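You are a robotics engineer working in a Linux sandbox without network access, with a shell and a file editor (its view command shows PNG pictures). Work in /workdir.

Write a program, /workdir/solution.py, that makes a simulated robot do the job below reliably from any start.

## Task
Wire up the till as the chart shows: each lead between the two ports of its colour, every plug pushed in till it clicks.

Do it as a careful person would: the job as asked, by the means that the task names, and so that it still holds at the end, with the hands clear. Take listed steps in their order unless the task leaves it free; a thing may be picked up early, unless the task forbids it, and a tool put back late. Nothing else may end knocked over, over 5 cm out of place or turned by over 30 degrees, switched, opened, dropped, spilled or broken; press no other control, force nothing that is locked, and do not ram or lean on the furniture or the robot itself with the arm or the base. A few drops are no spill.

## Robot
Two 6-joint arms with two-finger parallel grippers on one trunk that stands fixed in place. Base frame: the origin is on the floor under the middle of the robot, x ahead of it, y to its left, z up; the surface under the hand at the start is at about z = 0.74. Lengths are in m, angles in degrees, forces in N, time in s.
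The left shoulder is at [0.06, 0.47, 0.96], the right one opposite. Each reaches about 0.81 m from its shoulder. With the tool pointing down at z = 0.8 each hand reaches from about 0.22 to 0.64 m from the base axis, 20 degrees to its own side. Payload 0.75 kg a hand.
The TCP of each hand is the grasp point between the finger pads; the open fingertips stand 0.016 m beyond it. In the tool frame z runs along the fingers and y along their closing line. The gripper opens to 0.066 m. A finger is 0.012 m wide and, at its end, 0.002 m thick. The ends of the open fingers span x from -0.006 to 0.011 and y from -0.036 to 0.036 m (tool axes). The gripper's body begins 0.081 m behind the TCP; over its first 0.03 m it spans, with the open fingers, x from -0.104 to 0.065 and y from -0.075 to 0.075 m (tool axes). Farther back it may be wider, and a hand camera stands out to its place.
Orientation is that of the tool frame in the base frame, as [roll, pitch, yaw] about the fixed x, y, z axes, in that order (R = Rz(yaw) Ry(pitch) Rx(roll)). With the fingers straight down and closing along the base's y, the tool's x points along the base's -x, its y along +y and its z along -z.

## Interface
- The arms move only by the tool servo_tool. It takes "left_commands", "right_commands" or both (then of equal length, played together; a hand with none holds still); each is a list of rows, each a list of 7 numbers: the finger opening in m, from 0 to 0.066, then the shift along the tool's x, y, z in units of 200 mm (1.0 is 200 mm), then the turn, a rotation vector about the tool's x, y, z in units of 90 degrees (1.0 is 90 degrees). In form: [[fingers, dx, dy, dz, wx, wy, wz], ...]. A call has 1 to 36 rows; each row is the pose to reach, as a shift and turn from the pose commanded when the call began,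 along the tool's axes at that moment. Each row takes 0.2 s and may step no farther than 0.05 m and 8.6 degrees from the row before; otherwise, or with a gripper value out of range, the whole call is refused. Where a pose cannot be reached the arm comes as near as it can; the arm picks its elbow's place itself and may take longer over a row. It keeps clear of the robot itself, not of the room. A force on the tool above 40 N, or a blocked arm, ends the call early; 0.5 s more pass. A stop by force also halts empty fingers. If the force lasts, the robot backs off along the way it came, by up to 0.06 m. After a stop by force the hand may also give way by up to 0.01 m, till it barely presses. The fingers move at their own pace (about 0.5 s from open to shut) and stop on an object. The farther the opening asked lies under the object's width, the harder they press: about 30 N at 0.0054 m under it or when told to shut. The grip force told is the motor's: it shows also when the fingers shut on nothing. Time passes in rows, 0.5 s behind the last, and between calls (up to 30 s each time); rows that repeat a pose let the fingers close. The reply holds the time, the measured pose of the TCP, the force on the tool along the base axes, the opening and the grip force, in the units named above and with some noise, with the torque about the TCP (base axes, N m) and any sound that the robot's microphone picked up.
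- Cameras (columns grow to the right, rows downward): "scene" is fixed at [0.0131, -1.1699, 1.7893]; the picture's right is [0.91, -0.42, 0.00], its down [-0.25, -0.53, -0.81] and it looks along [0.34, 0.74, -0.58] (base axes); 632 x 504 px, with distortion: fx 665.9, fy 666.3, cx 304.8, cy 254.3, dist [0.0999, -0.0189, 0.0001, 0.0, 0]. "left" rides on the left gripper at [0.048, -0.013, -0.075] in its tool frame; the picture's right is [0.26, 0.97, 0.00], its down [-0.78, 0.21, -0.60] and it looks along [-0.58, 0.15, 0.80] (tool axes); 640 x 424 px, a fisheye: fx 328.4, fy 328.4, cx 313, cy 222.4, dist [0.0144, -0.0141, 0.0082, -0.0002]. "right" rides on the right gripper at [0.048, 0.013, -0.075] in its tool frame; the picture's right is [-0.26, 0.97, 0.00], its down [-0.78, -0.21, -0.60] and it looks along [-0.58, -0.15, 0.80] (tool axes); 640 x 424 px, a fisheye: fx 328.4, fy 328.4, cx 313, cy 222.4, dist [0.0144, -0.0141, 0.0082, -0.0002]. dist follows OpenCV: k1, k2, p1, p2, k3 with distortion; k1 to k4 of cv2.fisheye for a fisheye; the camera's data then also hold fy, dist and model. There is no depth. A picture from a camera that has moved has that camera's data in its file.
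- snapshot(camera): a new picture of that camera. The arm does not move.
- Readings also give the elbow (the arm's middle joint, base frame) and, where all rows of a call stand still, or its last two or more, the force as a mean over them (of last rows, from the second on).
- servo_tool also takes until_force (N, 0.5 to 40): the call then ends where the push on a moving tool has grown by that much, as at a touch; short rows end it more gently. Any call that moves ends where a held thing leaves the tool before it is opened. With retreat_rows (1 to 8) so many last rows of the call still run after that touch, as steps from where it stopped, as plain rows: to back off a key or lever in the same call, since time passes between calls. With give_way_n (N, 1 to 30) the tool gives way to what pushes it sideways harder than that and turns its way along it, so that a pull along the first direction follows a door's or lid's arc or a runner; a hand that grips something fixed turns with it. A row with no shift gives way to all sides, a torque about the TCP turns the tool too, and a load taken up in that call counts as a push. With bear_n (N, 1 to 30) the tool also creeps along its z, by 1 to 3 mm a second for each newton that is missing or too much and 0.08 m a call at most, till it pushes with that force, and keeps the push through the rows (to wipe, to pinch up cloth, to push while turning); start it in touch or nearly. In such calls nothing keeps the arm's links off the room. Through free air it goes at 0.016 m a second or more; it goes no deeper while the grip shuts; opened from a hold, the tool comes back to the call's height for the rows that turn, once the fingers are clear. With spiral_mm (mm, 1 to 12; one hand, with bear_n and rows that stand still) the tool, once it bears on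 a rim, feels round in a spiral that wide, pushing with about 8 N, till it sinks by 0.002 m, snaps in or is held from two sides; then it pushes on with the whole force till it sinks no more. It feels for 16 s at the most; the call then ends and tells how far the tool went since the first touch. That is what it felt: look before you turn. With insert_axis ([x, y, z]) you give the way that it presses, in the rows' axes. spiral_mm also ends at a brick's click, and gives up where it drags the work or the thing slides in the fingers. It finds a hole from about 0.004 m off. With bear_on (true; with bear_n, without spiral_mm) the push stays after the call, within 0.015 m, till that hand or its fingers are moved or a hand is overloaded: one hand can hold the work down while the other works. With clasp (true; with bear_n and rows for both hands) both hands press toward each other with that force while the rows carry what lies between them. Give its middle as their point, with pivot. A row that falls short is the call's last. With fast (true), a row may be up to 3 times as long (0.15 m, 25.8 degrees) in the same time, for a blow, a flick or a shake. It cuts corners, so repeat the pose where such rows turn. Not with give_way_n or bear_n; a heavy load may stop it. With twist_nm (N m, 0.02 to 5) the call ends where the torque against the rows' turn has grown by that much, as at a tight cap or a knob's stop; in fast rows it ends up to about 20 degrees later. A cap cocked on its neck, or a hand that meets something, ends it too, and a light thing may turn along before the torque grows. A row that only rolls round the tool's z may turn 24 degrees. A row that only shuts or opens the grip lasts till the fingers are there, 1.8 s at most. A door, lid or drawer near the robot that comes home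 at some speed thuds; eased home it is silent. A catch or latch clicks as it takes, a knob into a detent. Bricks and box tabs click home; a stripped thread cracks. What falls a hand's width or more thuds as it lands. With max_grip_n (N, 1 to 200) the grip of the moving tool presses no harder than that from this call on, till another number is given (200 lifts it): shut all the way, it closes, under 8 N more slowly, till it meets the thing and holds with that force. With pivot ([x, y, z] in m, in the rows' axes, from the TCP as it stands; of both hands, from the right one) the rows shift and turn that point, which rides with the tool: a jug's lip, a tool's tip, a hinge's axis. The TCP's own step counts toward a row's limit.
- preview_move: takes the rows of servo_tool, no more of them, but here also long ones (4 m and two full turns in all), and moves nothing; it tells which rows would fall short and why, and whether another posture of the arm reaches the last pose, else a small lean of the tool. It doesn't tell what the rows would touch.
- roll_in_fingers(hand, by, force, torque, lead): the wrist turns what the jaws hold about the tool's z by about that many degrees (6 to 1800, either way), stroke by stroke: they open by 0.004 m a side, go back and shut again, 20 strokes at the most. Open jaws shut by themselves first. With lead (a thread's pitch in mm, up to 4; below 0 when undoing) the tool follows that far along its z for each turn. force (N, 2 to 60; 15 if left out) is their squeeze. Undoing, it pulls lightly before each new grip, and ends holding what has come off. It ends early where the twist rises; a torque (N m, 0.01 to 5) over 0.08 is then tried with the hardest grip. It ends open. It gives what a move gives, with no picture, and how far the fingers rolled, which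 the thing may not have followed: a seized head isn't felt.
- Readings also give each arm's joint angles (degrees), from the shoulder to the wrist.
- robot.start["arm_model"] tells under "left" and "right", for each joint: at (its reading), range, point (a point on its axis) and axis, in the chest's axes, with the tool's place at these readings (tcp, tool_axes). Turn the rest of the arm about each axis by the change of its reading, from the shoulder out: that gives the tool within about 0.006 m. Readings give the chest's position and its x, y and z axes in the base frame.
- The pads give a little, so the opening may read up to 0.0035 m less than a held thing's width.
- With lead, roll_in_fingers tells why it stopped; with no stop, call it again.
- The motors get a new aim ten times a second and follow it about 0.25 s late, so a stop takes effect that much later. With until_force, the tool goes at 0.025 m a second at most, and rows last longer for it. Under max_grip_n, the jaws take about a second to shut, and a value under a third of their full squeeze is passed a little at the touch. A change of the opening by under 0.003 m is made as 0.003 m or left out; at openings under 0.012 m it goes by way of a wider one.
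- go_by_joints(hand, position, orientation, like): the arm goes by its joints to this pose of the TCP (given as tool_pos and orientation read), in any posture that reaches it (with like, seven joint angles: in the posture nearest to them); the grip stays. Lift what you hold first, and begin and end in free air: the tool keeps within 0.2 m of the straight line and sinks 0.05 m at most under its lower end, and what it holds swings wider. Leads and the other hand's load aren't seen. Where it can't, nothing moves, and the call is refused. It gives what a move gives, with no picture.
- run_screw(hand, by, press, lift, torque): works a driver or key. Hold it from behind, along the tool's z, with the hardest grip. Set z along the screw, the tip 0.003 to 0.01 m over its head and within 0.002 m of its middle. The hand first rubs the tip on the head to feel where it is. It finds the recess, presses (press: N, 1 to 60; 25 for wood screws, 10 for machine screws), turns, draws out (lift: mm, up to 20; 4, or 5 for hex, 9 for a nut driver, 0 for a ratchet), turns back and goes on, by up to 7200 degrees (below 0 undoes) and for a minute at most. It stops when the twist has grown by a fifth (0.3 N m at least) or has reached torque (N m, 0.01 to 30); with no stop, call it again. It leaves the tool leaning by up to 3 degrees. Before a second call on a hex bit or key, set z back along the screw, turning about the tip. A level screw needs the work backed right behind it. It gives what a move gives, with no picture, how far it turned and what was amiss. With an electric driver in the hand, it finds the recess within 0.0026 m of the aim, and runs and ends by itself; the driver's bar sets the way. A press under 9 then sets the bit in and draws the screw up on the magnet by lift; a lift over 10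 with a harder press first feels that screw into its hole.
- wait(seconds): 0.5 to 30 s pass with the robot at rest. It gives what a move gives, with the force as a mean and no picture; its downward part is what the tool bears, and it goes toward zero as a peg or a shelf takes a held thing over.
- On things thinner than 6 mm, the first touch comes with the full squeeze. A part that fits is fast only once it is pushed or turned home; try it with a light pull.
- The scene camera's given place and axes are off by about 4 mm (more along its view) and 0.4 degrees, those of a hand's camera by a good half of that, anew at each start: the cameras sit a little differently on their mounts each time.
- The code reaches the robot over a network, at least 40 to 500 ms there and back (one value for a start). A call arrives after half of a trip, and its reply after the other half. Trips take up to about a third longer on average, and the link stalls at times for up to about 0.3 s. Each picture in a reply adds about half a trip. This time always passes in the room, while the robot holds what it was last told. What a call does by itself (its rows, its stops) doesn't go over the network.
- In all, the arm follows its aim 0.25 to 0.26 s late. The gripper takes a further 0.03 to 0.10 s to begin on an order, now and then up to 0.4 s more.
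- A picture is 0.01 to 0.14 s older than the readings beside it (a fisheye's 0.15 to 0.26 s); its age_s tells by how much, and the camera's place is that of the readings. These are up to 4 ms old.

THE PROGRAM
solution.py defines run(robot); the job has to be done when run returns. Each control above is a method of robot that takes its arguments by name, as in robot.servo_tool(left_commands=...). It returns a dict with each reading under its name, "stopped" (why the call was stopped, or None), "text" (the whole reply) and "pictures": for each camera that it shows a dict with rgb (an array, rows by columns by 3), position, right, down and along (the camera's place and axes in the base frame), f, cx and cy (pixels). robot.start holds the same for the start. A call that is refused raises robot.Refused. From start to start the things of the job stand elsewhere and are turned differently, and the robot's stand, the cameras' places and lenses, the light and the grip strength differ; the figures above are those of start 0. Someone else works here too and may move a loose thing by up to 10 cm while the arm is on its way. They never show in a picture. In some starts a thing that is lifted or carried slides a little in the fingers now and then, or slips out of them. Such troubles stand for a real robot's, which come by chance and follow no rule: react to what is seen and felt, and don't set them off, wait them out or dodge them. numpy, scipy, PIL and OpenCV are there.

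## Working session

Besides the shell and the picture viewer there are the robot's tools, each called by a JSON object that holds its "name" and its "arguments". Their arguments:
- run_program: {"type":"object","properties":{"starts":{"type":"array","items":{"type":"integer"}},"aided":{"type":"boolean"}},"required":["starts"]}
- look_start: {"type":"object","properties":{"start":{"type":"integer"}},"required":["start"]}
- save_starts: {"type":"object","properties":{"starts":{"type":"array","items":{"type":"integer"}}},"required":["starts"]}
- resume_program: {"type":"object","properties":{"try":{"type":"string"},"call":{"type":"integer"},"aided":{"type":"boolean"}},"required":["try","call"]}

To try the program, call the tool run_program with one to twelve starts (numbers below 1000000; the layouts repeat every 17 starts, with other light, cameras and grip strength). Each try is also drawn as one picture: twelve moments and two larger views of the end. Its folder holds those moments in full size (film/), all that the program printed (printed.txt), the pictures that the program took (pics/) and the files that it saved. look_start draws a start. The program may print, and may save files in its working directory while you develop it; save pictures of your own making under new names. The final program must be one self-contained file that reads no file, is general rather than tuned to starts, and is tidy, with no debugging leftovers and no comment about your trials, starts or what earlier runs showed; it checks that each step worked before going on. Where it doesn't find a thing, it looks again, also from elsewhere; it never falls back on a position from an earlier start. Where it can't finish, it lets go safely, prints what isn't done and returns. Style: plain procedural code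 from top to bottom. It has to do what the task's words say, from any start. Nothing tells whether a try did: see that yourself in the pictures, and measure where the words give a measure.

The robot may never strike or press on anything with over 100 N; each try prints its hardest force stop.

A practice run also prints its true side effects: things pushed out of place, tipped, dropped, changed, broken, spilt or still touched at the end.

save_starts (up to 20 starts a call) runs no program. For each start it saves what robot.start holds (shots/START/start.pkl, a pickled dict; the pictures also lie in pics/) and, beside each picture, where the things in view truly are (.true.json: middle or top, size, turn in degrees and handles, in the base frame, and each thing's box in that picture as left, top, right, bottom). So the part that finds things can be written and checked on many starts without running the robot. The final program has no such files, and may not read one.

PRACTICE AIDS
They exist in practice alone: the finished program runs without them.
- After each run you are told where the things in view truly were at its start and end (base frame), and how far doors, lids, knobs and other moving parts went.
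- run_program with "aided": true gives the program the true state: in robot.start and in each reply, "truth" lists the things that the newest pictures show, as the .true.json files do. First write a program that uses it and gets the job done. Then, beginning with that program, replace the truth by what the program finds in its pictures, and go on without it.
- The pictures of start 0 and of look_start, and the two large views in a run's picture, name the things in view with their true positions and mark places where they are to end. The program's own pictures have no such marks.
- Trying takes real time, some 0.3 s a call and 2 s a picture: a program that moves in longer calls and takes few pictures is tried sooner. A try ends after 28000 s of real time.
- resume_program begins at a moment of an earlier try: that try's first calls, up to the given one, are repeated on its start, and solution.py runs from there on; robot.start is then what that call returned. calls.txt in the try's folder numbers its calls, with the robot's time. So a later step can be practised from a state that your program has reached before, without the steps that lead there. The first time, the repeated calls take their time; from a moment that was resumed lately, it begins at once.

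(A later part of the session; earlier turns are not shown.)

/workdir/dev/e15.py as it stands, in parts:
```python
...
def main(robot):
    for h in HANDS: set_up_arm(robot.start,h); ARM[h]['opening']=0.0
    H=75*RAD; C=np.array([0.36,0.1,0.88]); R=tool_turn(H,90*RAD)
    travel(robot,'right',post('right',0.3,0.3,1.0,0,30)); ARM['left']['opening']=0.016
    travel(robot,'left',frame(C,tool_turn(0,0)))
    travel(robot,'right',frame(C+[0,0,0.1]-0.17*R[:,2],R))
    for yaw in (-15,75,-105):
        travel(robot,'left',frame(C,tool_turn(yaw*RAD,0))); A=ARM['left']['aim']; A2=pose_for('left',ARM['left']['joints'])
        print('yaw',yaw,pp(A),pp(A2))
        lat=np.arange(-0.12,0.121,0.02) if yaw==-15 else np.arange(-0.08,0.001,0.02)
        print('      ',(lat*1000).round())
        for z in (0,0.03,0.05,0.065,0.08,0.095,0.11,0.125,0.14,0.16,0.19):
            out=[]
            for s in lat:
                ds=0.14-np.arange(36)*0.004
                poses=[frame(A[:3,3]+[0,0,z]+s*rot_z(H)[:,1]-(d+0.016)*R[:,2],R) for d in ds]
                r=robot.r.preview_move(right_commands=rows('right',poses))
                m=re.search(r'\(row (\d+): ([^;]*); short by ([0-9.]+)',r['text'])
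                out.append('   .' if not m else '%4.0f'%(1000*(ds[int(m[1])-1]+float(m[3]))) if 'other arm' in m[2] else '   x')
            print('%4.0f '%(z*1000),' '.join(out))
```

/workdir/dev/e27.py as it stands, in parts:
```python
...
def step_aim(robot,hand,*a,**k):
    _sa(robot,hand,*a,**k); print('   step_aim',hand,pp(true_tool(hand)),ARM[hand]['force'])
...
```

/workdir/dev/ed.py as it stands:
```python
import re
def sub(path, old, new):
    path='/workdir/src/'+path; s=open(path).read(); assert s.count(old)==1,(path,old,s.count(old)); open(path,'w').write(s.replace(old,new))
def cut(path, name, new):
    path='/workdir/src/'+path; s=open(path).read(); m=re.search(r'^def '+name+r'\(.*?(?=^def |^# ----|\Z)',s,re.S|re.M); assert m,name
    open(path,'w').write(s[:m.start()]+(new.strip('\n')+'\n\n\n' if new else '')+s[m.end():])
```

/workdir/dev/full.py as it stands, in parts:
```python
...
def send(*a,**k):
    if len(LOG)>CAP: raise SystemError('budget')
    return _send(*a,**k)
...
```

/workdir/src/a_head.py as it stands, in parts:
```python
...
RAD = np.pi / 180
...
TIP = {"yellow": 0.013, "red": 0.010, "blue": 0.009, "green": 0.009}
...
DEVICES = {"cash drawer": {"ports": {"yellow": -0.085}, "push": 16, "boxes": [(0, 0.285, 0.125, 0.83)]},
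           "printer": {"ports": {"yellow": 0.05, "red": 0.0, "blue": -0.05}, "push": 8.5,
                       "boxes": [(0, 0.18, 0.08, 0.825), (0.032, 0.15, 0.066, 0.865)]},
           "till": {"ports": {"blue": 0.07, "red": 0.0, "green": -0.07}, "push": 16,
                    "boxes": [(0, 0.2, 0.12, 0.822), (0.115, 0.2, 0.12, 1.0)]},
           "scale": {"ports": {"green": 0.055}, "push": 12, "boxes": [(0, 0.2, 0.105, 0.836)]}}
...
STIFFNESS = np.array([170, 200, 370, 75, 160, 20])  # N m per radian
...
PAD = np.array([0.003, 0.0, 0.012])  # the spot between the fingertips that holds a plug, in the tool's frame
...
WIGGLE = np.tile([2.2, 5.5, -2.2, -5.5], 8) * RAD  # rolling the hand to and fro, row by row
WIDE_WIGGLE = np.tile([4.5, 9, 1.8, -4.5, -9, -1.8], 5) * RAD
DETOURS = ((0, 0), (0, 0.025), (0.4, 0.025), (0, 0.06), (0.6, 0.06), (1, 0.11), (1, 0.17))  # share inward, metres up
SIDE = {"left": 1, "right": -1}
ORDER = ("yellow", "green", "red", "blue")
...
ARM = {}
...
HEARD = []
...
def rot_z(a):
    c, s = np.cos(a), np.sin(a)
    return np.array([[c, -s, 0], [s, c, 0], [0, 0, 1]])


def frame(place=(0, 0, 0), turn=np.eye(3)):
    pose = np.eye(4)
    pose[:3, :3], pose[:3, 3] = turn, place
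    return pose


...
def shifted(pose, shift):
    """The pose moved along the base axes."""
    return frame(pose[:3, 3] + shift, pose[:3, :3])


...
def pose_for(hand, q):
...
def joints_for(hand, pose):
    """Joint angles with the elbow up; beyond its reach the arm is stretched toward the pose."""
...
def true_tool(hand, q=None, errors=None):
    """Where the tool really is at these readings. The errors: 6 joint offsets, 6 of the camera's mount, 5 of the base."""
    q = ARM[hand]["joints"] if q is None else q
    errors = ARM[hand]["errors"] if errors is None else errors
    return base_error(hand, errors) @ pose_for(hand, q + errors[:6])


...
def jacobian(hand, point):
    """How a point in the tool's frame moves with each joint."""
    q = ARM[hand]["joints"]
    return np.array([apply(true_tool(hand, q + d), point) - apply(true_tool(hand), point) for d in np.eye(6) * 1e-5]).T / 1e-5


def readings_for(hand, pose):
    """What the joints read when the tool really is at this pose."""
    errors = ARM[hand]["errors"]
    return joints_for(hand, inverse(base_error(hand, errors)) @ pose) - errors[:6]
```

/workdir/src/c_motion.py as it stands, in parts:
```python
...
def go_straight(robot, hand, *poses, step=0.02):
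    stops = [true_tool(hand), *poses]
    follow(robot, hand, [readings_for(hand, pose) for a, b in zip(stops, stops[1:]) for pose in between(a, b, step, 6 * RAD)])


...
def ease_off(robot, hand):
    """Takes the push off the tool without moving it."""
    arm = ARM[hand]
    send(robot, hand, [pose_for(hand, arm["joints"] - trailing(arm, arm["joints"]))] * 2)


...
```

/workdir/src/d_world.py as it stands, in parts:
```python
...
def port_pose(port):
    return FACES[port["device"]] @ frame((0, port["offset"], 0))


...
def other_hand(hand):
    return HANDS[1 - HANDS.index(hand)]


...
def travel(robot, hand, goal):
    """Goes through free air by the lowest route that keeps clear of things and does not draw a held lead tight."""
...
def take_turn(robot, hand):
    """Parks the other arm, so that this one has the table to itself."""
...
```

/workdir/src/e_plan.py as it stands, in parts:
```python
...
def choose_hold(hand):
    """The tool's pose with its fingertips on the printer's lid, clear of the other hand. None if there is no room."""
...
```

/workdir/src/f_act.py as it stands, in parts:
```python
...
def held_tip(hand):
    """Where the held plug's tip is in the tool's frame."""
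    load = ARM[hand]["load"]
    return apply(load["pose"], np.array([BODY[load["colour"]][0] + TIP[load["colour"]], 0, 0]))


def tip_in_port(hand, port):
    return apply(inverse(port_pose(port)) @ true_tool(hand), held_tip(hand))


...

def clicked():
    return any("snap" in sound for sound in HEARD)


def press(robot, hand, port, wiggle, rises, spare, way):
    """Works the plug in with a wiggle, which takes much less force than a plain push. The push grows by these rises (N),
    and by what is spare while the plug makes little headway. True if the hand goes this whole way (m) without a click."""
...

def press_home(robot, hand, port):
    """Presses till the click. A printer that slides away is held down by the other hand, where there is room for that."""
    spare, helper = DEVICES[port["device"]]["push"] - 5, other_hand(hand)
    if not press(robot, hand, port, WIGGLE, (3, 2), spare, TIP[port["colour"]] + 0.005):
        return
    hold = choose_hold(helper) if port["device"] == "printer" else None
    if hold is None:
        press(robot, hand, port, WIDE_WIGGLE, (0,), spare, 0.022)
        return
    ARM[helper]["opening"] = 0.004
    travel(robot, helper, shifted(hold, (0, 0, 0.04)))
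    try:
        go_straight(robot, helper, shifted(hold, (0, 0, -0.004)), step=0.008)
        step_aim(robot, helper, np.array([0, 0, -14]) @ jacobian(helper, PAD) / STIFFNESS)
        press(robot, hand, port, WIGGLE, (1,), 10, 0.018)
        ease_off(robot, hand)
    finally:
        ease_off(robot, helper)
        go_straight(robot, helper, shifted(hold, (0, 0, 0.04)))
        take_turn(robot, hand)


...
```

{"name": "resume_program", "arguments": {"try": "045_start13", "call": 440, "aided": true}}

```text
start 13: the program ran to its end; ended at 967 s after 11 calls; force stops 0; side effects: till printer is still touched; till blue lead a is still touched; picture: runs/061_start13/film.png
truly, at the start (base frame, m): yellow lead middle [0.381, 0.166, 0.745]; yellow plug middle [0.427, 0.032, 0.747], turned -150.0 degrees; yellow plug middle [0.478, 0.049, 0.746], turned -147.0 degrees; red lead middle [0.385, 0.061, 0.743]; red plug middle [0.328, -0.08, 0.746], turned 163.0 degrees; red plug middle [0.384, -0.076, 0.746], turned 167.0 degrees; blue lead middle [0.397, -0.316, 0.743]; blue plug middle [0.312, -0.2, 0.746], turned 20.0 degrees; blue plug middle [0.356, -0.177, 0.746], turned 26.0 degrees; green lead middle [0.358, -0.351, 0.744]; green plug middle [0.428, -0.22, 0.747], turned -27.0 degrees; green plug middle [0.456, -0.253, 0.747], turned -41.0 degrees; till computer middle [0.631, -0.183, 0.868], turned -89.0 degrees; receipt printer middle [0.635, 0.039, 0.807], turned -89.0 degrees
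truly, at the end (base frame, m): yellow lead middle [0.439, 0.064, 0.765]; yellow plug middle [0.534, 0.092, 0.785], turned -93.0 degrees; red lead middle [0.447, -0.042, 0.767]; red plug middle [0.515, -0.184, 0.784], turned -92.0 degrees; red plug middle [0.532, 0.04, 0.785], turned -89.0 degrees; blue lead middle [0.407, -0.122, 0.76]; blue plug middle [0.53, -0.009, 0.784], turned -91.0 degrees; blue plug middle [0.514, -0.117, 0.785], turned -85.0 degrees; green lead middle [0.385, -0.274, 0.758]; green plug middle [0.516, -0.254, 0.784], turned -92.0 degrees; green plug middle [0.509, -0.386, 0.784], turned -105.0 degrees; receipt printer middle [0.638, 0.039, 0.807], turned -91.0 degrees; cash drawer middle [0.661, 0.269, 0.785], turned -93.0 degrees; till computer middle [0.631, -0.183, 0.868], turned -89.0 degrees
VARIANT push=[3,6,10,14,17,20,22,24,24,24],amp=2.5
P3 2.5 0.0 -0.6 | d 2.4 yaw -1.0 tilt 92 638 -1.0 F [ 3. 11.  3.]
P6 3.8 0.4 -0.7 | d 3.4 yaw 0.0 tilt 91 638 -1.0 F [-17. -17.   4.]
P10 5.2 0.4 -1.0 | d 4.4 yaw -1.0 tilt 92 638 -1.0 F [-11.   0.   3.]
   [10] !! stopped=None heard=snap []
P14 8.4 0.0 -1.1 | d 7.4 yaw -1.0 tilt 92 638 -1.0 F [-3. 14.  3.]
CLICK
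```

```bash
cd /workdir; grep -h VARIANT runs/04[6-9]*/printed.txt runs/05[0-6]*/printed.txt; cat > dev/queue.txt <<'EOF'
push=[3,5,7,8,9,9,10,10,11,11,12,12,13,13],amp=2.5,brace=0
push=[3,5,7,8,9,9,10,10,11,11,12,12,13,13],amp=3.5,brace=0,pat=[1,-1]*17
EOF
```

```text
VARIANT push=[0,0,1,1,1,2,2,2,2,3,3,3,3,4,4,4,4,5,5,5]
VARIANT push=[0,1,2,2,2,2,2,2,3,3,3,3,3,3,4,4,4,4,5,5],fb=(0.5,0.8)
VARIANT push=[0,1,2,2,2,2,2,2,3,3,3,3,3,3,4,4,4,4,5,5],fb=(0,0.8),amp=9,pat=[0.5,1,0.2,-0.5,-1,-0.2]*5
VARIANT push=[0,1,2,2,2,2,2,2,3,3,3,3,3,3,4,4,4,4,5,5],fb=(0,0.8),kind='roll',amp=5
VARIANT push=[3,5,5,5,5,5,5,5,5,5,5,5,5,5],amp=9,pat=[0.5,1,0.2,-0.5,-1,-0.2]*5,every=1
VARIANT push=[3,5,5,5,5,5,5,5,5,5,5,5,5,5],amp=9,kind='tw',pat=[0.5,1,0.2,-0.5,-1,-0.2]*5,every=1
VARIANT push=[3]+[5]*15,amp=9,pat=[0.5,1,0.2,-0.5,-1,-0.2]*5,every=1,call=75,port=('printer','yellow')
VARIANT push=[3]+[5]*15,amp=9,pat=[0.5,1,0.2,-0.5,-1,-0.2]*5,every=1,run='045_start13',call=440,hand='right'
VARIANT push=[3]+[5]*15,amp=9,pat=[0.5,1,0.2,-0.5,-1,-0.2]*5,every=1,run='033_start3',call=437
VARIANT push=[3]+[5]*15,amp=9,pat=[0.5,1,0.2,-0.5,-1,-0.2]*5,every=1,run='045_start13',call=440,hand='right',up=2,kp=2,ki=0.4
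VARIANT push=[3]+[5]*15,amp=9,pat=[0.5,1,0.2,-0.5,-1,-0.2]*5,every=1,up=2,kp=2,ki=0.4
```

{"name": "resume_program", "arguments": {"try": "045_start13", "call": 440, "aided": true}}

```text
start 13: the program ran to its end; ended at 988 s after 16 calls; force stops 0; side effects: till blue lead a is still touched; picture: runs/062_start13/film.png
truly, at the start (base frame, m): yellow lead middle [0.381, 0.166, 0.745]; yellow plug middle [0.427, 0.032, 0.747], turned -150.0 degrees; yellow plug middle [0.478, 0.049, 0.746], turned -147.0 degrees; red lead middle [0.385, 0.061, 0.743]; red plug middle [0.328, -0.08, 0.746], turned 163.0 degrees; red plug middle [0.384, -0.076, 0.746], turned 167.0 degrees; blue lead middle [0.397, -0.316, 0.743]; blue plug middle [0.312, -0.2, 0.746], turned 20.0 degrees; blue plug middle [0.356, -0.177, 0.746], turned 26.0 degrees; green lead middle [0.358, -0.351, 0.744]; green plug middle [0.428, -0.22, 0.747], turned -27.0 degrees; green plug middle [0.456, -0.253, 0.747], turned -41.0 degrees; till computer middle [0.631, -0.183, 0.868], turned -89.0 degrees; receipt printer middle [0.635, 0.039, 0.807], turned -89.0 degrees
truly, at the end (base frame, m): yellow lead middle [0.442, 0.062, 0.766]; yellow plug middle [0.546, 0.084, 0.785], turned -87.0 degrees; yellow plug middle [0.5, 0.191, 0.785], turned -90.0 degrees; red lead middle [0.452, -0.045, 0.767]; red plug middle [0.515, -0.184, 0.784], turned -91.0 degrees; red plug middle [0.55, 0.032, 0.785], turned -83.0 degrees; blue lead middle [0.416, -0.121, 0.759]; blue plug middle [0.551, -0.015, 0.784], turned -92.0 degrees; blue plug middle [0.514, -0.117, 0.785], turned -85.0 degrees; green lead middle [0.385, -0.273, 0.758]; green plug middle [0.516, -0.254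, 0.784], turned -92.0 degrees; green plug middle [0.509, -0.386, 0.784], turned -105.0 degrees; receipt printer middle [0.655, 0.042, 0.807], turned -85.0 degrees; till computer middle [0.631, -0.183, 0.868], turned -89.0 degrees; cash drawer middle [0.661, 0.269, 0.785], turned -93.0 degrees
VARIANT push=[3,5,7,8,9,9,10,10,11,11,12,12,13,13],amp=2.5,brace=0
P3 2.2 0.6 -0.8 | d 2.4 yaw -1.0 tilt 92 638 -1.0 F [1. 8. 4.]
P5 3.3 0.3 -0.4 | d 3.4 yaw 0.0 tilt 92 638 -1.0 F [-16. -14.   4.]
P7 4.5 0.5 -0.6 | d 4.4 yaw -1.0 tilt 92 638 -1.0 F [-8.  0.  3.]
P8 6.1 -0.2 -0.7 | d 3.5 yaw -1.0 tilt 92 639 0.0 F [-16. -11.   5.]
P9 10.3 -2.5 -0.8 | d 4.6 yaw -1.0 tilt 92 642 1.0 F [-11.  -5.   4.]
P9 15.0 -3.6 -0.8 | d 4.7 yaw -1.0 tilt 92 645 2.0 F [-8. -2.  4.]
P10 21.5 -5.1 -0.7 | d 5.8 yaw -2.0 tilt 92 65 3.0 F [-5.  3.  2.]
P10 28.6 -5.7 -0.9 | d 5.9 yaw -2.0 tilt 92 655 5.0 F [-15. -10.   4.]
```

{"name": "resume_program", "arguments": {"try": "045_start13", "call": 440, "aided": true}}

```text
start 13: the program ran to its end; ended at 1000 s after 18 calls; force stops 0; side effects: till blue lead a is still touched; picture: runs/063_start13/film.png
truly, at the start (base frame, m): yellow lead middle [0.381, 0.166, 0.745]; yellow plug middle [0.427, 0.032, 0.747], turned -150.0 degrees; yellow plug middle [0.478, 0.049, 0.746], turned -147.0 degrees; red lead middle [0.385, 0.061, 0.743]; red plug middle [0.328, -0.08, 0.746], turned 163.0 degrees; red plug middle [0.384, -0.076, 0.746], turned 167.0 degrees; blue lead middle [0.397, -0.316, 0.743]; blue plug middle [0.312, -0.2, 0.746], turned 20.0 degrees; blue plug middle [0.356, -0.177, 0.746], turned 26.0 degrees; green lead middle [0.358, -0.351, 0.744]; green plug middle [0.428, -0.22, 0.747], turned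 -27.0 degrees; green plug middle [0.456, -0.253, 0.747], turned -41.0 degrees; till computer middle [0.631, -0.183, 0.868], turned -89.0 degrees; receipt printer middle [0.635, 0.039, 0.807], turned -89.0 degrees
truly, at the end (base frame, m): yellow lead middle [0.444, 0.061, 0.767]; yellow plug middle [0.551, 0.083, 0.785], turned -87.0 degrees; yellow plug middle [0.5, 0.191, 0.785], turned -90.0 degrees; red lead middle [0.454, -0.045, 0.767]; red plug middle [0.515, -0.184, 0.784], turned -91.0 degrees; red plug middle [0.555, 0.031, 0.785], turned -83.0 degrees; blue lead middle [0.419, -0.12, 0.759]; blue plug middle [0.557, -0.016, 0.784], turned -91.0 degrees; blue plug middle [0.514, -0.117, 0.785], turned -85.0 degrees; green lead middle [0.385, -0.273, 0.758]; green plug middle [0.516, -0.254, 0.784], turned -92.0 degrees; green plug middle [0.509, -0.386, 0.784], turned -105.0 degrees; receipt printer middle [0.66, 0.042, 0.807], turned -85.0 degrees; till computer middle [0.631, -0.183, 0.868], turned -89.0 degrees; cash drawer middle [0.661, 0.269, 0.785], turned -93.0 degrees
VARIANT push=[3,5,7,8,9,9,10,10,11,11,12,12,13,13],amp=3.5,brace=0,pat=[1,-1]*17
P3 2.1 0.5 -0.6 | d 2.4 yaw -1.0 tilt 92 638 -1.0 F [ 3. 11.  4.]
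P5 3.1 0.2 -0.3 | d 3.4 yaw -1.0 tilt 91 638 -1.0 F [-3.  6.  4.]
P7 4.6 0.5 -0.9 | d 4.4 yaw -1.0 tilt 92 638 -1.0 F [-13.  -8.   4.]
P8 5.8 0.3 -1.0 | d 4.4 yaw -1.0 tilt 92 639 -1.0 F [-6.  4.  5.]
P9 9.0 -1.5 -1.1 | d 4.5 yaw -1.0 tilt 93 641 0.0 F [-12.  -7.   2.]
P9 13.6 -3.3 -1.0 | d 4.8 yaw -1.0 tilt 93 644 2.0 F [-16. -13.   3.]
P10 20.1 -4.9 -0.9 | d 5.8 yaw -1.0 tilt 93 648 3.0 F [-9. -3.  2.]
P10 27.2 -6.0 -1.0 | d 6.8 yaw -1.0 tilt 93 653 4.0 F [-25. -25.   3.]
P11 36.2 -6.3 -0.5 | d 6.8 yaw -1.0 tilt 93 66 5.0 F [-5.  4.  5.]
```

```bash
cd /workdir; cat dev/queue.txt; for r in 050 052 054; do cat runs/${r}*/printed.txt | cut -c1-140 | head -18; done; for d in runs/044* runs/045*; do echo == $d; grep -E "PRESS (till|scale|cash)" $d/printed.txt | sed -E 's/\([0-9.]+\)//g; s/ +/ /g' | cut -c1-130; done
```

```text
VARIANT push=[3,5,5,5,5,5,5,5,5,5,5,5,5,5],amp=9,pat=[0.5,1,0.2,-0.5,-1,-0.2]*5,every=1
P3 4.6 1.6 -1.6 | d 3.7 yaw 5.0 tilt 90 624 5.0
P5 8.0 1.7 -1.5 | d 3.8 yaw 5.0 tilt 92 625 6.0
P5 10.9 0.9 -1.8 | d 4.7 yaw 5.0 tilt 93 626 6.0
P5 13.8 0.0 -1.5 | d 4.7 yaw 5.0 tilt 93 627 6.0
P5 16.0 -0.8 -1.8 | d 4.7 yaw 5.0 tilt 94 628 7.0
P5 18.5 -1.5 -1.0 | d 5.6 yaw 5.0 tilt 93 628 7.0
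P5 20.9 -1.2 -0.4 | d 5.7 yaw 5.0 tilt 92 629 7.0
P5 24.1 -1.7 0.4 | d 6.7 yaw 5.0 tilt 91 629 7.0
   [17] !! stopped=None heard=snap []
P5 27.1 -1.9 1.6 | d 7.7 yaw 5.0 tilt 91 629 7.0
CLICK
VARIANT push=[3]+[5]*15,amp=9,pat=[0.5,1,0.2,-0.5,-1,-0.2]*5,every=1,call=75,port=('printer','yellow')
P3 6.1 1.2 -0.5 | d 5.1 yaw 5.0 tilt 89 632 2.0
P5 10.2 1.8 0.5 | d 7.1 yaw 4.0 tilt 89 632 2.0
P5 14.4 1.9 1.5 | d 8.1 yaw 5.0 tilt 89 632 2.0
P5 18.2 0.3 2.1 | d 8.0 yaw 4.0 tilt 90 634 3.0
P5 21.5 -0.6 2.6 | d 8.0 yaw 5.0 tilt 90 637 3.0
P5 24.0 -1.1 2.1 | d 8.0 yaw 5.0 tilt 91 64 3.0
P5 26.3 -1.8 2.0 | d 8.0 yaw 5.0 tilt 92 642 3.0
P5 29.6 -2.0 2.2 | d 8.0 yaw 5.0 tilt 92 645 3.0
P5 31.3 -2.9 2.8 | d 8.0 yaw 5.0 tilt 91 647 3.0
P5 33.3 -2.2 2.5 | d 7.1 yaw 5.0 tilt 92 649 2.0
P5 35.5 -2.3 2.6 | d 7.1 yaw 5.0 tilt 92 651 2.0
VARIANT push=[3]+[5]*15,amp=9,pat=[0.5,1,0.2,-0.5,-1,-0.2]*5,every=1,run='033_start3',call=437
P3 3.5 1.9 -1.1 | d 3.4 yaw 0.0 tilt 90 562 -1.0
P5 5.3 1.5 -1.3 | d 4.4 yaw 0.0 tilt 91 562 -1.0
P5 7.5 0.5 -1.3 | d 4.5 yaw -1.0 tilt 92 562 0.0
P5 9.4 0.7 -1.7 | d 4.5 yaw -1.0 tilt 93 563 0.0
P5 11.8 0.6 -1.4 | d 4.5 yaw -1.0 tilt 93 563 0.0
P5 14.2 0.6 -1.1 | d 5.5 yaw 0.0 tilt 93 563 0.0
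P5 16.5 0.5 -0.3 | d 6.5 yaw -1.0 tilt 93 563 0.0
   [15] !! stopped=None heard=snap []
P5 19.2 0.2 -0.2 | d 7.5 yaw 0.0 tilt 93 563 0.0
CLICK
== runs/044_start10
[107] PRESS till blue right 4.0 6.0 8.2 9.5 [ 9.5 0.5 -1.5] [-4. -7. 1.] 6 => True
[219] PRESS till red right 5.8 9.2 11.3 [11.3 0.3 0.2] [-1. -3. -1.] 11 => True
[355] PRESS till green right 3.3 5.0 6.1 7.9 8.8 10.0 10.7 [10.7 -0.7 -0.4] [-3. -1. -1.] 9 => True
[396] PRESS scale green right 1.8 3.2 3.6 4.7 5.6 6.4 7.4 [ 7.4 0. -0.9] [-2. -0. -2.] 10 => True
== runs/044_start14
[57] PRESS cash drawer yellow left 8.2 11.5 14.7 [14.7 0.8 -0.2] [ 2. 4. -1.] 11 => True
[155] PRESS till blue right 3.3 5.0 5.5 5.9 6.3 8.4 9.6 [ 9.6 -0.2 -1.9] [ 6. -3. 1.] 16 => True
[255] PRESS scale green right 3.2 4.8 6.6 8.2 [ 8.2 -0.3 -1.7] [-0. -3. 2.] 7 => True
[403] PRESS till green right 2.7 4.7 6.1 8.7 [ 8.7 -0.4 -0.6] [ 3. -3. -1.] 11 => True
== runs/044_start2
[58] PRESS cash drawer yellow left 5.4 9.0 10.6 12.8 15.3 [15.3 0.9 -1.3] [ 2. 4. -1.] 9 => True
[92] PRESS scale green right 2.8 4.6 6.2 7.7 [ 7.7 -0.3 -0.3] [-1. -3. -2.] 9 => True
[209] PRESS till green right 4.6 6.5 8.5 [ 8.5 -0.5 0. ] [ 0. -4. -4.] 11 => True
== runs/044_start3
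[57] PRESS cash drawer yellow left 7.9 11.2 14.9 [14.9 0.4 0.3] [ 0. 5. -1.] 11 => True
[143] PRESS till green right 2.9 4.4 4.8 5.4 6.9 8.2 9.6 [ 9.6 0.1 -1.9] [ 1. -3. 2.] 10 => True
[176] PRESS scale green right 2.2 3.9 5.3 6.7 [6.7 0.2 0.5] [-4. -3. -1.] 6 => True
[252] PRESS till red right 6.3 10.0 [10. -0.1 -0.6] [-6. -7. 1.] 4 => True
[288] PRESS till blue right 3.3 5.3 6.2 8.4 10.9 13.7 [13.7 -0.3 -0.4] [-4. -9. -2.] 6 => True
== runs/044_start4
[98] PRESS cash drawer yellow left 6.3 9.6 11.7 14.9 [14.9 -0.1 -0.6] [-2. 8. -1.] 7 => True
[148] PRESS till blue right 3.8 5.1 6.0 7.8 9.6 [ 9.6 0.3 -2.2] [ -5. -10. -0.] 7 => True
[320] PRESS till red right 7.6 10.8 [10.8 -0.3 -0.2] [ 1. -2. 2.] 14 => True
[370] PRESS till green right 3.8 6.2 9.0 [ 9. 0.3 -1.3] [-4. -4. 2.] 6 => True
[412] PRESS scale green right 4.5 6.4 8.5 [ 8.5 0.3 -0.2] [-6. -4. -1.] 6 => True
== runs/044_start5
[94] PRESS cash drawer yellow left 5.8 8.6 11.4 14.6 [14.6 0.7 1.2] [-4. 5. -1.] 9 => True
[136] PRESS scale green right 3.3 4.2 4.7 5.5 6.1 6.4 6.6 7.2 8.0 8.9 [ 8.9 -0. -0.8] [ 7. -0. 2.] 17 => True
[177] PRESS till green right 5.6 7.0 8.3 9.9 [ 9.9 -0.7 -1.8] [ 1. -2. -2.] 11 => True
[283] PRESS till red right 6.0 9.5 11.0 [11. -0.4 -0.7] [ 1. -5. -1.] 10 => True
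[324] PRESS till blue right 4.6 5.5 6.2 6.5 6.8 7.8 8.7 9.4 [ 9.4 -0.6 -1.4] [ 2. -7. 3.] 12 => True
== runs/045_start10
[100] PRESS cash drawer yellow left 7.4 9.5 10.3 10.6 11.1 11.8 13.9 15.9 [15.9 -1.1 -0.7] [-2. 16. -1.] 6 => True
[141] PRESS till blue right 4.4 5.8 6.2 8.4 9.7 [ 9.7 -0.3 -0.9] [-0. -6. -1.] 10 => True
[183] PRESS till red right 5.1 9.3 11.2 [11.2 0.3 -0.1] [-1. -3. -3.] 11 => True
[381] PRESS scale green right 0.7 1.6 2.3 2.8 3.4 3.8 4.8 5.7 6.7 [6.7 0.3 0.1] [ 2. -0. -2.] 13 => True
[700] PRESS till green right 3.8 6.4 8.7 [ 8.7 -0.7 -0.6] [-4. -4. -0.] 7 => True
== runs/045_start11
[78] PRESS scale green right 4.4 6.2 7.7 8.8 10.0 [10. -0.4 -0.4] [-3. -2. -1.] 7 => True
[115] PRESS till green right 4.0 6.2 8.0 10.1 [10.1 -0.6 -0.8] [ -9. -11. -4.] 7 => True
[155] PRESS cash drawer yellow left 5.3 8.9 12.5 [12.5 -0.1 0.5] [-0. 5. -5.] 12 => True
[271] PRESS till blue right 3.7 5.5 6.1 8.8 9.1 10.5 11.9 12.9 [12.9 -0.2 -3. ] [ 4. -3. 2.] 21 => True
[330] PRESS till red right 4.2 7.4 9.9 [ 9.9 0.5 -0.4] [ 3. -4. -2.] 14 => True
== runs/045_start12
[56] PRESS scale green right 3.5 5.4 7.1 8.4 [ 8.4 0.2 -0.6] [ 1. -2. -2.] 11 => True
[98] PRESS till green right 3.8 6.1 6.7 8.9 10.3 [10.3 0.1 -1.4] [-0. -3. 1.] 9 => True
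[136] PRESS cash drawer yellow left 4.6 8.1 10.3 13.5 [13.5 0.6 0.3] [1. 1. 0.] 12 => True
[248] PRESS till red right 7.1 10.7 [10.7 -0.1 -0.7] [-2. -6. -1.] 8 => True
[329] PRESS till blue right 2.4 4.1 4.6 5.2 5.5 7.6 9.7 [ 9.7 0. -1. ] [ -2. -10. 0.] 8 => True
== runs/045_start13
[58] PRESS cash drawer yellow left 7.0 9.2 11.5 13.9 [13.9 0.3 0.2] [ 1. 3. -2.] 12 => True
[138] PRESS scale green right 4.3 6.6 8.8 [ 8.8 0.2 -0.2] [-3. -4. -0.] 8 => True
[174] PRESS till green right 4.8 6.6 8.3 [ 8.3 -0.1 -0.7] [-0. -4. -2.] 13 => True
[208] PRESS till red right 5.3 7.7 9.9 [ 9.9 -0.3 -0.2] [-8. -7. 2.] 5 => True
[266] PRESS till blue right 5.1 6.2 8.1 9.7 [ 9.7 -0.2 -0.5] [-5. -9. 0.] 8 => True
== runs/045_start14
[58] PRESS cash drawer yellow left 7.4 10.3 12.2 14.7 17.2 [17.2 1.1 -0.4] [-4. 7. -2.] 6 => True
[158] PRESS scale green right 2.8 4.2 5.0 5.3 6.1 7.6 9.4 [ 9.4 -0.1 -1. ] [ 1. -2. 1.] 8 => True
[218] PRESS till green right 4.5 6.0 7.6 10.4 11.9 [11.9 -0.2 -0.9] [-1. -5. -2.] 8 => True
[303] PRESS till blue right 4.3 5.8 6.7 6.8 7.9 9.6 11.4 [11.4 -0.1 -3. ] [ 4. -5. 2.] 13 => True
[480] PRESS till red right 3.3 6.3 9.0 11.9 14.7 [14.7 0.2 0.1] [-1. -6. 0.] 7 => True
== runs/045_start15
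== runs/045_start16
[223] PRESS cash drawer yellow left 5.9 8.9 12.7 15.5 [15.5 0.9 0.2] [ 3. 2. -2.] 14 => True
[258] PRESS scale green right 2.7 4.2 5.8 7.1 [ 7.1 0.4 -0. ] [-2. -5. -3.] 9 => True
[368] PRESS till green right 3.3 4.7 5.9 8.0 9.6 10.9 [10.9 0.1 -0.3] [ 1. -3. 1.] 10 => True
[405] PRESS till blue right 4.8 5.9 7.1 9.1 [ 9.1 0.3 -1.8] [ -8. -19. -2.] 6 => True
[555] PRESS till red right 6.1 10.0 [10. -0.5 -0.8] [ -5. -10. 1.] 4 => True
== runs/045_start2
[60] PRESS cash drawer yellow left 8.0 10.1 10.8 11.5 12.8 15.2 [15.2 1. -0.9] [ 4. 1. -1.] 12 => True
[139] PRESS scale green right 2.0 3.8 6.5 8.4 [ 8.4 -0.3 -0.3] [ 5. -1. 2.] 13 => True
[197] PRESS till green right 4.1 5.6 7.7 9.3 [ 9.3 -0.3 -0.4] [-0. -5. -1.] 9 => True
== runs/045_start7
[75] PRESS cash drawer yellow left 4.5 8.2 11.3 14.1 [14.1 -0.2 0. ] [-1. 7. -3.] 9 => True
[154] PRESS till green right 5.4 6.3 7.7 9.1 10.5 [10.5 -0.2 -1.7] [-4. -6. -0.] 6 => True
[190] PRESS scale green right 2.5 3.9 5.0 6.7 8.1 [ 8.1 0.1 -0.1] [ 0. -2. -2.] 12 => True
[264] PRESS till blue right 4.5 6.3 8.4 10.0 [10. 0.1 -0.7] [ -6. -11. -3.] 7 => True
[364] PRESS till red right 7.1 9.7 11.5 [11.5 -0.6 -1. ] [-2. -6. 3.] 8 => True
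== runs/045_start9
[58] PRESS scale green right 4.4 5.6 5.9 7.8 9.0 [ 9. 0.2 -1.5] [-2. -5. -2.] 10 => True
[98] PRESS till green right 5.0 7.1 9.6 [ 9.6 -0.3 0. ] [-1. -3. -1.] 12 => True
[173] PRESS cash drawer yellow left 6.1 8.9 12.3 15.2 [15.2 -0.2 -0.1] [-0. 4. -2.] 10 => True
[212] PRESS till blue right 4.3 6.3 7.0 8.6 10.6 [10.6 0.1 -0.5] [-1. -7. -1.] 13 => True
[375] PRESS till red right 5.1 8.4 [ 8.4 -0.4 -0.8] [-2. -6. 1.] 8 => True
```

```bash
cd /workdir; cat dev/t55.py dev/t52.py dev/t53.py; grep -n "def press" -A22 src/f_act.py | head -5; diff -rq src src_bak_045
```

```text
exec(open('dev/an.py').read())
import json,time
from scipy.spatial.distance import cdist
L=load('045_start15'); setstate(L[3]['state'])
DEV={0:((.582,.152,-90),(.619,-.083,-90)),1:((.58,-.01,-90),(.602,-.231,-88)),2:((.512,.083,-95),(.54,-.14,-90)),3:((.562,.084,-90),(.599,-.146,-88)),4:((.626,.045,-91),(.608,-.189,-89)),
6:((.619,.083,-93),(.645,-.144,-91)),8:((.616,.09,-87),(.579,-.139,-93)),10:((.606,-.07,-93),(.59,-.29,-90)),11:((.63,.14,-90),(.602,-.087,-90)),13:((.635,.039,-89),(.631,-.183,-89)),16:((.636,.141,-85),(.61,-.089,-92))}
def choose_hold(hand,face,other):
    boxes,points=obstacles(),hand_points(0.004); best=(-1,None)
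    body=GRIPPER
    for x,y,az,pitch,roll in itertools.product((0.05,0.08,0.11),(0.045,0.015,-0.015),range(0,91,10),(15,22,30,40,50,65,80),range(-90,91,30)):
        turn=tool_turn(-SIDE[hand]*az*RAD,(90-pitch)*RAD)@rot_z(roll*RAD)
        spot=apply(face,np.array([x,y*SIDE[hand],0.865-PORT_Z]))
        pose=frame(spot-0.016*turn[:,2],turn)
        room=min(joint_room(readings_for(hand,shifted(pose,(0,0,dz)))) for dz in (0.04,-0.03))
        if room<0: continue
        c=clearance(apply(pose,body),boxes)
        if c<best[0] : continue
        d=cdist(apply(pose,points),other).min()
        m=min(c,d-0.02,0.005*room+0.01)
        if m>best[0]: best=(m,f'x{x} y{y} az{az} p{pitch} r{roll} room {room:.0f} c {c*1000:.0f} d {d*1000:.0f}')
    return best
for s,(p,t) in DEV.items():
    FACES.clear()
    for n,(x,y,a),h in (('printer',p,0.09),('till',t,0.1)): FACES[n]=frame((x,y,PORT_Z),rot_z((a+90)*RAD))@frame((-h,0,0))
    FACES['cash drawer']=FACES['printer']@frame((0,0.23,0)); FACES['scale']=FACES['till']@frame((0,-0.25,0))
    for port in PORTS[1:4]:
        for hand in HANDS:
            tilt=max((25,35,45),key=lambda t:min(port_room(hand,port,held_as_planned(t)),5))
            if port_room(hand,port,held_as_planned(tilt))<0: continue
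            other=apply(tool_at_port(port,held_as_planned(tilt),0.006),hand_points(0.016))
            b=choose_hold(HANDS[1-HANDS.index(hand)],FACES['printer'],other)
            print(s,port['colour'],hand,tilt,f'{b[0]*1000:.0f}',b[1],flush=True)
exec(open('dev/an.py').read())
L=load(sys.argv[1])
print([(t['name'],t['centre'],t.get('yaw')) for t in L[0]['truth'] if 'plug' not in t['name']])
idx=[i for i,d in enumerate(L) if d['call']=='snapshot'][:int(sys.argv[2])]
setstate(L[idx[0]]['state'])
views=[]
for i in idx:
    (h,p),=L[i]['pictures'].items(); p=dict(p); p['rgb']=cv2.imdecode(p['png'],1); views.append(make_view(h,p))
marks=calibrate(views)
for m in marks:
    if m['kind'][0]=='port': print(m['kind'],len(m['sights']),(mark_place(m)*1000).round(1),[ (idx[[v is u for u in views].index(True)],(apply(v['camera'],l)*1000).round(0).tolist()) for v,l in m['sights']][:6])
print(place_devices(marks,views))
for h in HANDS: print(h,(ARM[h]['errors'][:6]/RAD).round(1))
exec(open('dev/an.py').read())
L=load('045_start15')
ims=[]
for i,box in ((9,(290,350,180,260)),(13,(325,385,390,470)),(5,(235,295,350,430)),(16,(330,390,220,300))):
    v,rgb=getview(L,i)
    im=overlay(v,rgb,'red',box=box,k=6)
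    m=cv2.resize(np.uint8(v['mask']['red'][box[0]:box[1],box[2]:box[3]])*255,None,fx=6,fy=6,interpolation=cv2.INTER_NEAREST)
    ims+= [im,cv2.cvtColor(m,cv2.COLOR_GRAY2BGR)]
    print(i,ARM[v['hand']]['gain'],[pp(p) for p in find_ports(v,'red',True)])
sheet(ims,c=4)
323:def press(robot, hand, port, wiggle, rises, spare, way):
324-    """Works the plug in with a wiggle, which takes much less force than a plain push. The push grows by these rises (N),
325-    and by what is spare while the plug makes little headway. True if the hand goes this whole way (m) without a click."""
326-    arm, inward = ARM[hand], port_pose(port)[:3, 0]
327-    first = depth = tip_in_port(hand, port)[0]
Files src/a_head.py and src_bak_045/a_head.py differ
Files src/d_world.py and src_bak_045/d_world.py differ
Files src/e_plan.py and src_bak_045/e_plan.py differ
Files src/f_act.py and src_bak_045/f_act.py differ
```

```bash
cd /workdir; cat runs/*/printed.txt | grep -oE "heard=[^[]*" | sort | uniq -c; cat runs/04[45]*/printed.txt | grep -oE "stopped=[a-z][^(]*\([a-z ]*\)[^(;]*" | sed -E 's/row [0-9]+//' | sort | uniq -c; grep -h "Trying again" runs/04[45]*/printed.txt | sort | uniq -c | sort -rn
```

```text
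    134 heard=None 
      2 heard=pop 
    187 heard=snap 
     19 stopped=stopped in  (left hand): the force on the tool passed its limit at 40 N 
      3 stopped=stopped in  (left hand): the force on the tool passed its limit at 41 N 
      2 stopped=stopped in  (left hand): the force on the tool passed its limit at 42 N 
      3 stopped=stopped in  (left hand): the force on the tool passed its limit at 43 N 
      1 stopped=stopped in  (left hand): the force on the tool passed its limit at 44 N 
      2 stopped=stopped in  (left hand): the force on the tool passed its limit at 45 N 
      2 stopped=stopped in  (left hand): the force on the tool passed its limit at 46 N 
      1 stopped=stopped in  (left hand): the force on the tool passed its limit at 55 N 
      3 stopped=stopped in  (left hand): the held thing left the tool
      4 stopped=stopped in  (right hand): the force on the tool passed its limit at 40 N 
      1 stopped=stopped in  (right hand): the held thing left the tool
     38 Trying again: the left arm was held up.
     36 Trying again: the right arm was held up.
     20 Trying again: the fingers did not shut on the blue lead alone.
     14 Trying again: the red plug is not where it was.
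     12 Trying again: the green plug is not where it was.
     12 Trying again: the fingers did not shut on the green lead alone.
     12 Trying again: the blue plug is not where it was.
     10 Trying again: the yellow plug is not where it was.
      6 Trying again: the red lead had to be moved first.
      6 Trying again: the blue lead had to be moved first.
      2 Trying again: there is no place to lay the red plug.
      2 Trying again: the red cord is not where it was.
      2 Trying again: the left hand cannot take the red plug well.
      2 Trying again: the fingers did not shut on the red plug alone.
      2 Trying again: the fingers did not shut on the red lead alone.
      1 Trying again: the yellow port of the printer is not where it was.
      1 Trying again: the yellow port of the cash drawer is not where it was.
      1 Trying again: the right hand cannot take the green plug well.
      1 Trying again: the right hand cannot take the blue plug well.
      1 Trying again: the right fingers do not get down to the table.
      1 Trying again: the green lead had to be moved first.
      1 Trying again: the fingers did not shut on the yellow plug alone.
      1 Trying again: the fingers did not shut on the yellow lead alone.
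      1 Trying again: the fingers did not shut on the blue plug alone.
```

```bash
cd /workdir; cat > /tmp/ed1.py <<'EOF'
exec(open('/workdir/dev/ed.py').read())
sub('a_head.py','''WIDE_WIGGLE = np.tile([4.5, 9, 1.8, -4.5, -9, -1.8], 5) * RAD
''','''WIDE_WIGGLE = np.tile([4.5, 9, 1.8, -4.5, -9, -1.8], 5) * RAD
FINE_WIGGLE = np.tile([1.0, 2.5, -1.0, -2.5], 8) * RAD
''')
cut('f_act.py','clicked','''
def clicked():
    """Whether a plug has been heard to snap home, and not to pop out again."""
    sounds = " ".join(HEARD)
    return sounds.rfind("snap") > sounds.rfind("pop")
''')
cut('f_act.py','press','''
def press(robot, hand, port, wiggle, rises, spare=0.0, way=0.022):
    """Works the plug in with a wiggle, which takes much less force than a plain push, and for this way (m) at the most.
    Round by round the push grows by these rises (N), or else by what is spare while the plug makes little headway.
    True if the plug has entered but is not home yet."""
    arm, inward = ARM[hand], port_pose(port)[:3, 0]
    first = depth = tip_in_port(hand, port)[0]
    moved = sag = 0.0
    for count, rise in enumerate(rises):
        extra = min(1.2, spare) if moved < 0.0005 and not rise else 0.0
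        spare -= extra
        sag, sagged = max(0, -0.0015 - tip_in_port(hand, port)[2]), sag
        shift = inward * moved + [0, 0, 2.3 * sag - 2 * sagged]
        step = readings_for(hand, shifted(true_tool(hand), shift)) - arm["joints"]
        step += (rise + extra) * inward @ jacobian(hand, held_tip(hand)) / STIFFNESS
        aim = pose_for(hand, joints_for(hand, arm["aim"]) + step)
        send(robot, hand, [aim @ frame(turn=rot_z(angle)) for angle in wiggle] + [aim] * 2)
        moved = max(0, tip_in_port(hand, port)[0] - depth)
        depth += moved
        entered = depth > 0.005 or depth - first > 0.003
        if clicked() or depth - first > way or count >= 4 and not entered:
            break
    return entered and not clicked()
''')
cut('f_act.py','press_home','''
def press_home(robot, hand, port):
    """Presses till the click. The printer is light, so for a hard push the other hand holds it down, if there is room for that."""
    helper, light = other_hand(hand), port["device"] == "printer"
    hold = choose_hold(helper) if light else None
    if hold is None:
        wide = light and port["tries"] % 2 == 0
        press(robot, hand, port, WIDE_WIGGLE if wide else WIGGLE, (3, 2) + (0,) * 22, DEVICES[port["device"]]["push"] - 5,
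              0.027 if wide else TIP[port["colour"]] + 0.007)
    elif press(robot, hand, port, WIGGLE, (3, 2, 0, 0, 0), way=TIP[port["colour"]]):
        ARM[helper]["opening"] = 0.004
        travel(robot, helper, shifted(hold, (0, 0, 0.04)))
        try:
            go_straight(robot, helper, shifted(hold, (0, 0, -0.004)), step=0.008)
            step_aim(robot, helper, np.array([0, 0, -14]) @ jacobian(helper, PAD) / STIFFNESS)
            press(robot, hand, port, FINE_WIGGLE, (4, 4, 2, 2, 0, 2, 0, 0), way=0.012)
            ease_off(robot, hand)
        finally:
            ease_off(robot, helper)
            go_straight(robot, helper, shifted(hold, (0, 0, 0.04)))
''')
sub('f_act.py','''        press_home(robot, hand, port)
        ease_off(robot, hand)
        if clicked():''','''        try:
            press_home(robot, hand, port)
        except RuntimeError as trouble:
            print(f"The push was cut short: {trouble}.")
        ease_off(robot, hand)
        take_turn(robot, hand)
        if clicked():''')
EOF
python /tmp/ed1.py; grep -h -B3 -A1 "passed its limit" runs/045*/printed.txt | cut -c1-170 | head -70
```

```text
[496] t=1017.7 pick red [177.2  66.1 749.1] [  0.6   1.9 -91.5] left t10 l-44 a-9 s8 -> None 8.2
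[498]    sight -> red [177.3  65.8 749.3] [  0.3   1.6 -91.3] rim 0.083 [([0.182, 0.064, 0.747], 180.0, 88), ([0.411, 0.087, 0.785], -93.0, 91)]
[500]    sight -> red [176.1  65.2 748.2] [ -0.4   1.4 -90.7] rim 0.079 [([0.182, 0.064, 0.747], 180.0, 88), ([0.411, 0.087, 0.785], -93.0, 91)]
   [503] !! stopped=stopped in row 1 (left hand): the force on the tool passed its limit at 40 N (the readings are from after the stop); the commanded pose is now the mea
Trying again: the left arm was held up.
```

```bash
cd /workdir; cat > /tmp/ed2.py <<'EOF'
exec(open('/workdir/dev/ed.py').read())
sub('f_act.py','''        ease_off(robot, hand)
        take_turn(robot, hand)
        if clicked():''','''        ease_off(robot, hand)
        if clicked():''')
sub('f_act.py','''            go_straight(robot, helper, shifted(hold, (0, 0, 0.04)))
''','''            go_straight(robot, helper, shifted(hold, (0, 0, 0.04)))
            take_turn(robot, hand)
''')
EOF
python /tmp/ed2.py; cat dev/lib.py; python dev/t52.py 045_start15 12; python dev/t53.py
```

```text
import pickle, time, json, glob, sys
for _f in sorted(glob.glob('/workdir/src/[a-h]_*.py')): exec(compile(open(_f).read(),_f,'exec'))
np.set_printoptions(precision=4,suppress=True,linewidth=200)
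def draw(view,rgb,plugs=(),ports=()):
    im=np.ascontiguousarray(rgb[:,:,::-1])
    for p in plugs:
        loc=inverse(view['camera'])@p['pose']
        for part in plug_points(p['colour']):
            cv2.polylines(im,[cv2.convexHull(np.int32(to_pixels(view['lens'],apply(loc,part))*8))],True,(255,255,0) if p.get('on_side') else (255,0,255),1,cv2.LINE_AA,3)
    for T in ports:
        P=np.array([[0,a*PLATE[0],b*PLATE[1]] for a,b in((1,1),(1,-1),(-1,-1),(-1,1))])
        cv2.polylines(im,[np.int32(to_pixels(view['lens'],apply(inverse(view['camera'])@T,P))*8)],True,(255,255,255),1,cv2.LINE_AA,3)
    return im
def sheet(ims,name='out/a.png',c=3):
    ims=list(ims)
    while len(ims)%c: ims.append(ims[0]*0)
    cv2.imwrite(name,np.vstack([np.hstack(ims[i:i+c]) for i in range(0,len(ims),c)]))
[('yellow lead', [0.449, 0.211, 0.743], None), ('red lead', [0.276, 0.165, 0.743], None), ('blue lead', [0.271, -0.295, 0.743], None), ('green lead', [0.397, -0.228, 0.743], None), ('receipt printer', [0.63, 0.04, 0.807], -90.0), ('till computer', [0.683, -0.187, 0.868], -87.0)]
('port', 'yellow') 6 [546.   91.5 784.3] [(3, [546.0, 92.0, 784.0]), (16, [546.0, 91.0, 784.0]), (5, [547.0, 92.0, 784.0]), (7, [547.0, 91.0, 784.0]), (18, [545.0, 92.0, 785.0]), (22, [546.0, 90.0, 784.0])]
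('port', 'blue') 6 [546.4  -9.2 784.2] [(3, [547.0, -9.0, 784.0]), (16, [546.0, -9.0, 784.0]), (18, [547.0, -9.0, 784.0]), (5, [548.0, -9.0, 783.0]), (9, [545.0, -9.0, 785.0]), (22, [545.0, -9.0, 785.0])]
('port', 'blue') 6 [ 583.2 -123.1  785.7] [(3, [583.0, -123.0, 786.0]), (5, [583.0, -123.0, 786.0]), (13, [583.0, -123.0, 786.0]), (9, [583.0, -124.0, 786.0]), (18, [586.0, -123.0, 784.0]), (20, [584.0, -123.0, 785.0])]
('port', 'green') 5 [ 591.2 -262.8  786.1] [(3, [591.0, -263.0, 786.0]), (13, [591.0, -263.0, 786.0]), (7, [591.0, -262.0, 786.0]), (16, [591.0, -263.0, 785.0]), (11, [590.0, -262.0, 786.0])]
('port', 'red') 3 [546.7  41.2 784. ] [(5, [547.0, 41.0, 784.0]), (16, [547.0, 41.0, 784.0]), (18, [546.0, 41.0, 785.0])]
('port', 'green') 3 [ 580.1 -383.5  782. ] [(9, [580.0, -384.0, 781.0]), (11, [582.0, -385.0, 782.0]), (13, [576.0, -383.0, 784.0])]
('port', 'yellow') 4 [546.3 179.2 784.9] [(16, [546.0, 180.0, 785.0]), (20, [546.0, 179.0, 785.0]), (22, [547.0, 179.0, 785.0]), (26, [546.0, 179.0, 785.0])]
False
left [-0.3  0.  -0.5  1.1 -1.1  0. ]
right [-1.1  0.1 -0.   2.8 -0.7  1.3]
9 [1.0629 1.     0.9144] []
13 [1.0629 1.     0.9144] []
5 [1.0629 1.     0.9144] ['[541.6  51.9 793.6] [-1.7 -2.2  4.1]']
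16 [1.1335 1.     0.8787] ['[548.8  50.4 785.3] [ 1.4 -0.6 -0.9]']
```

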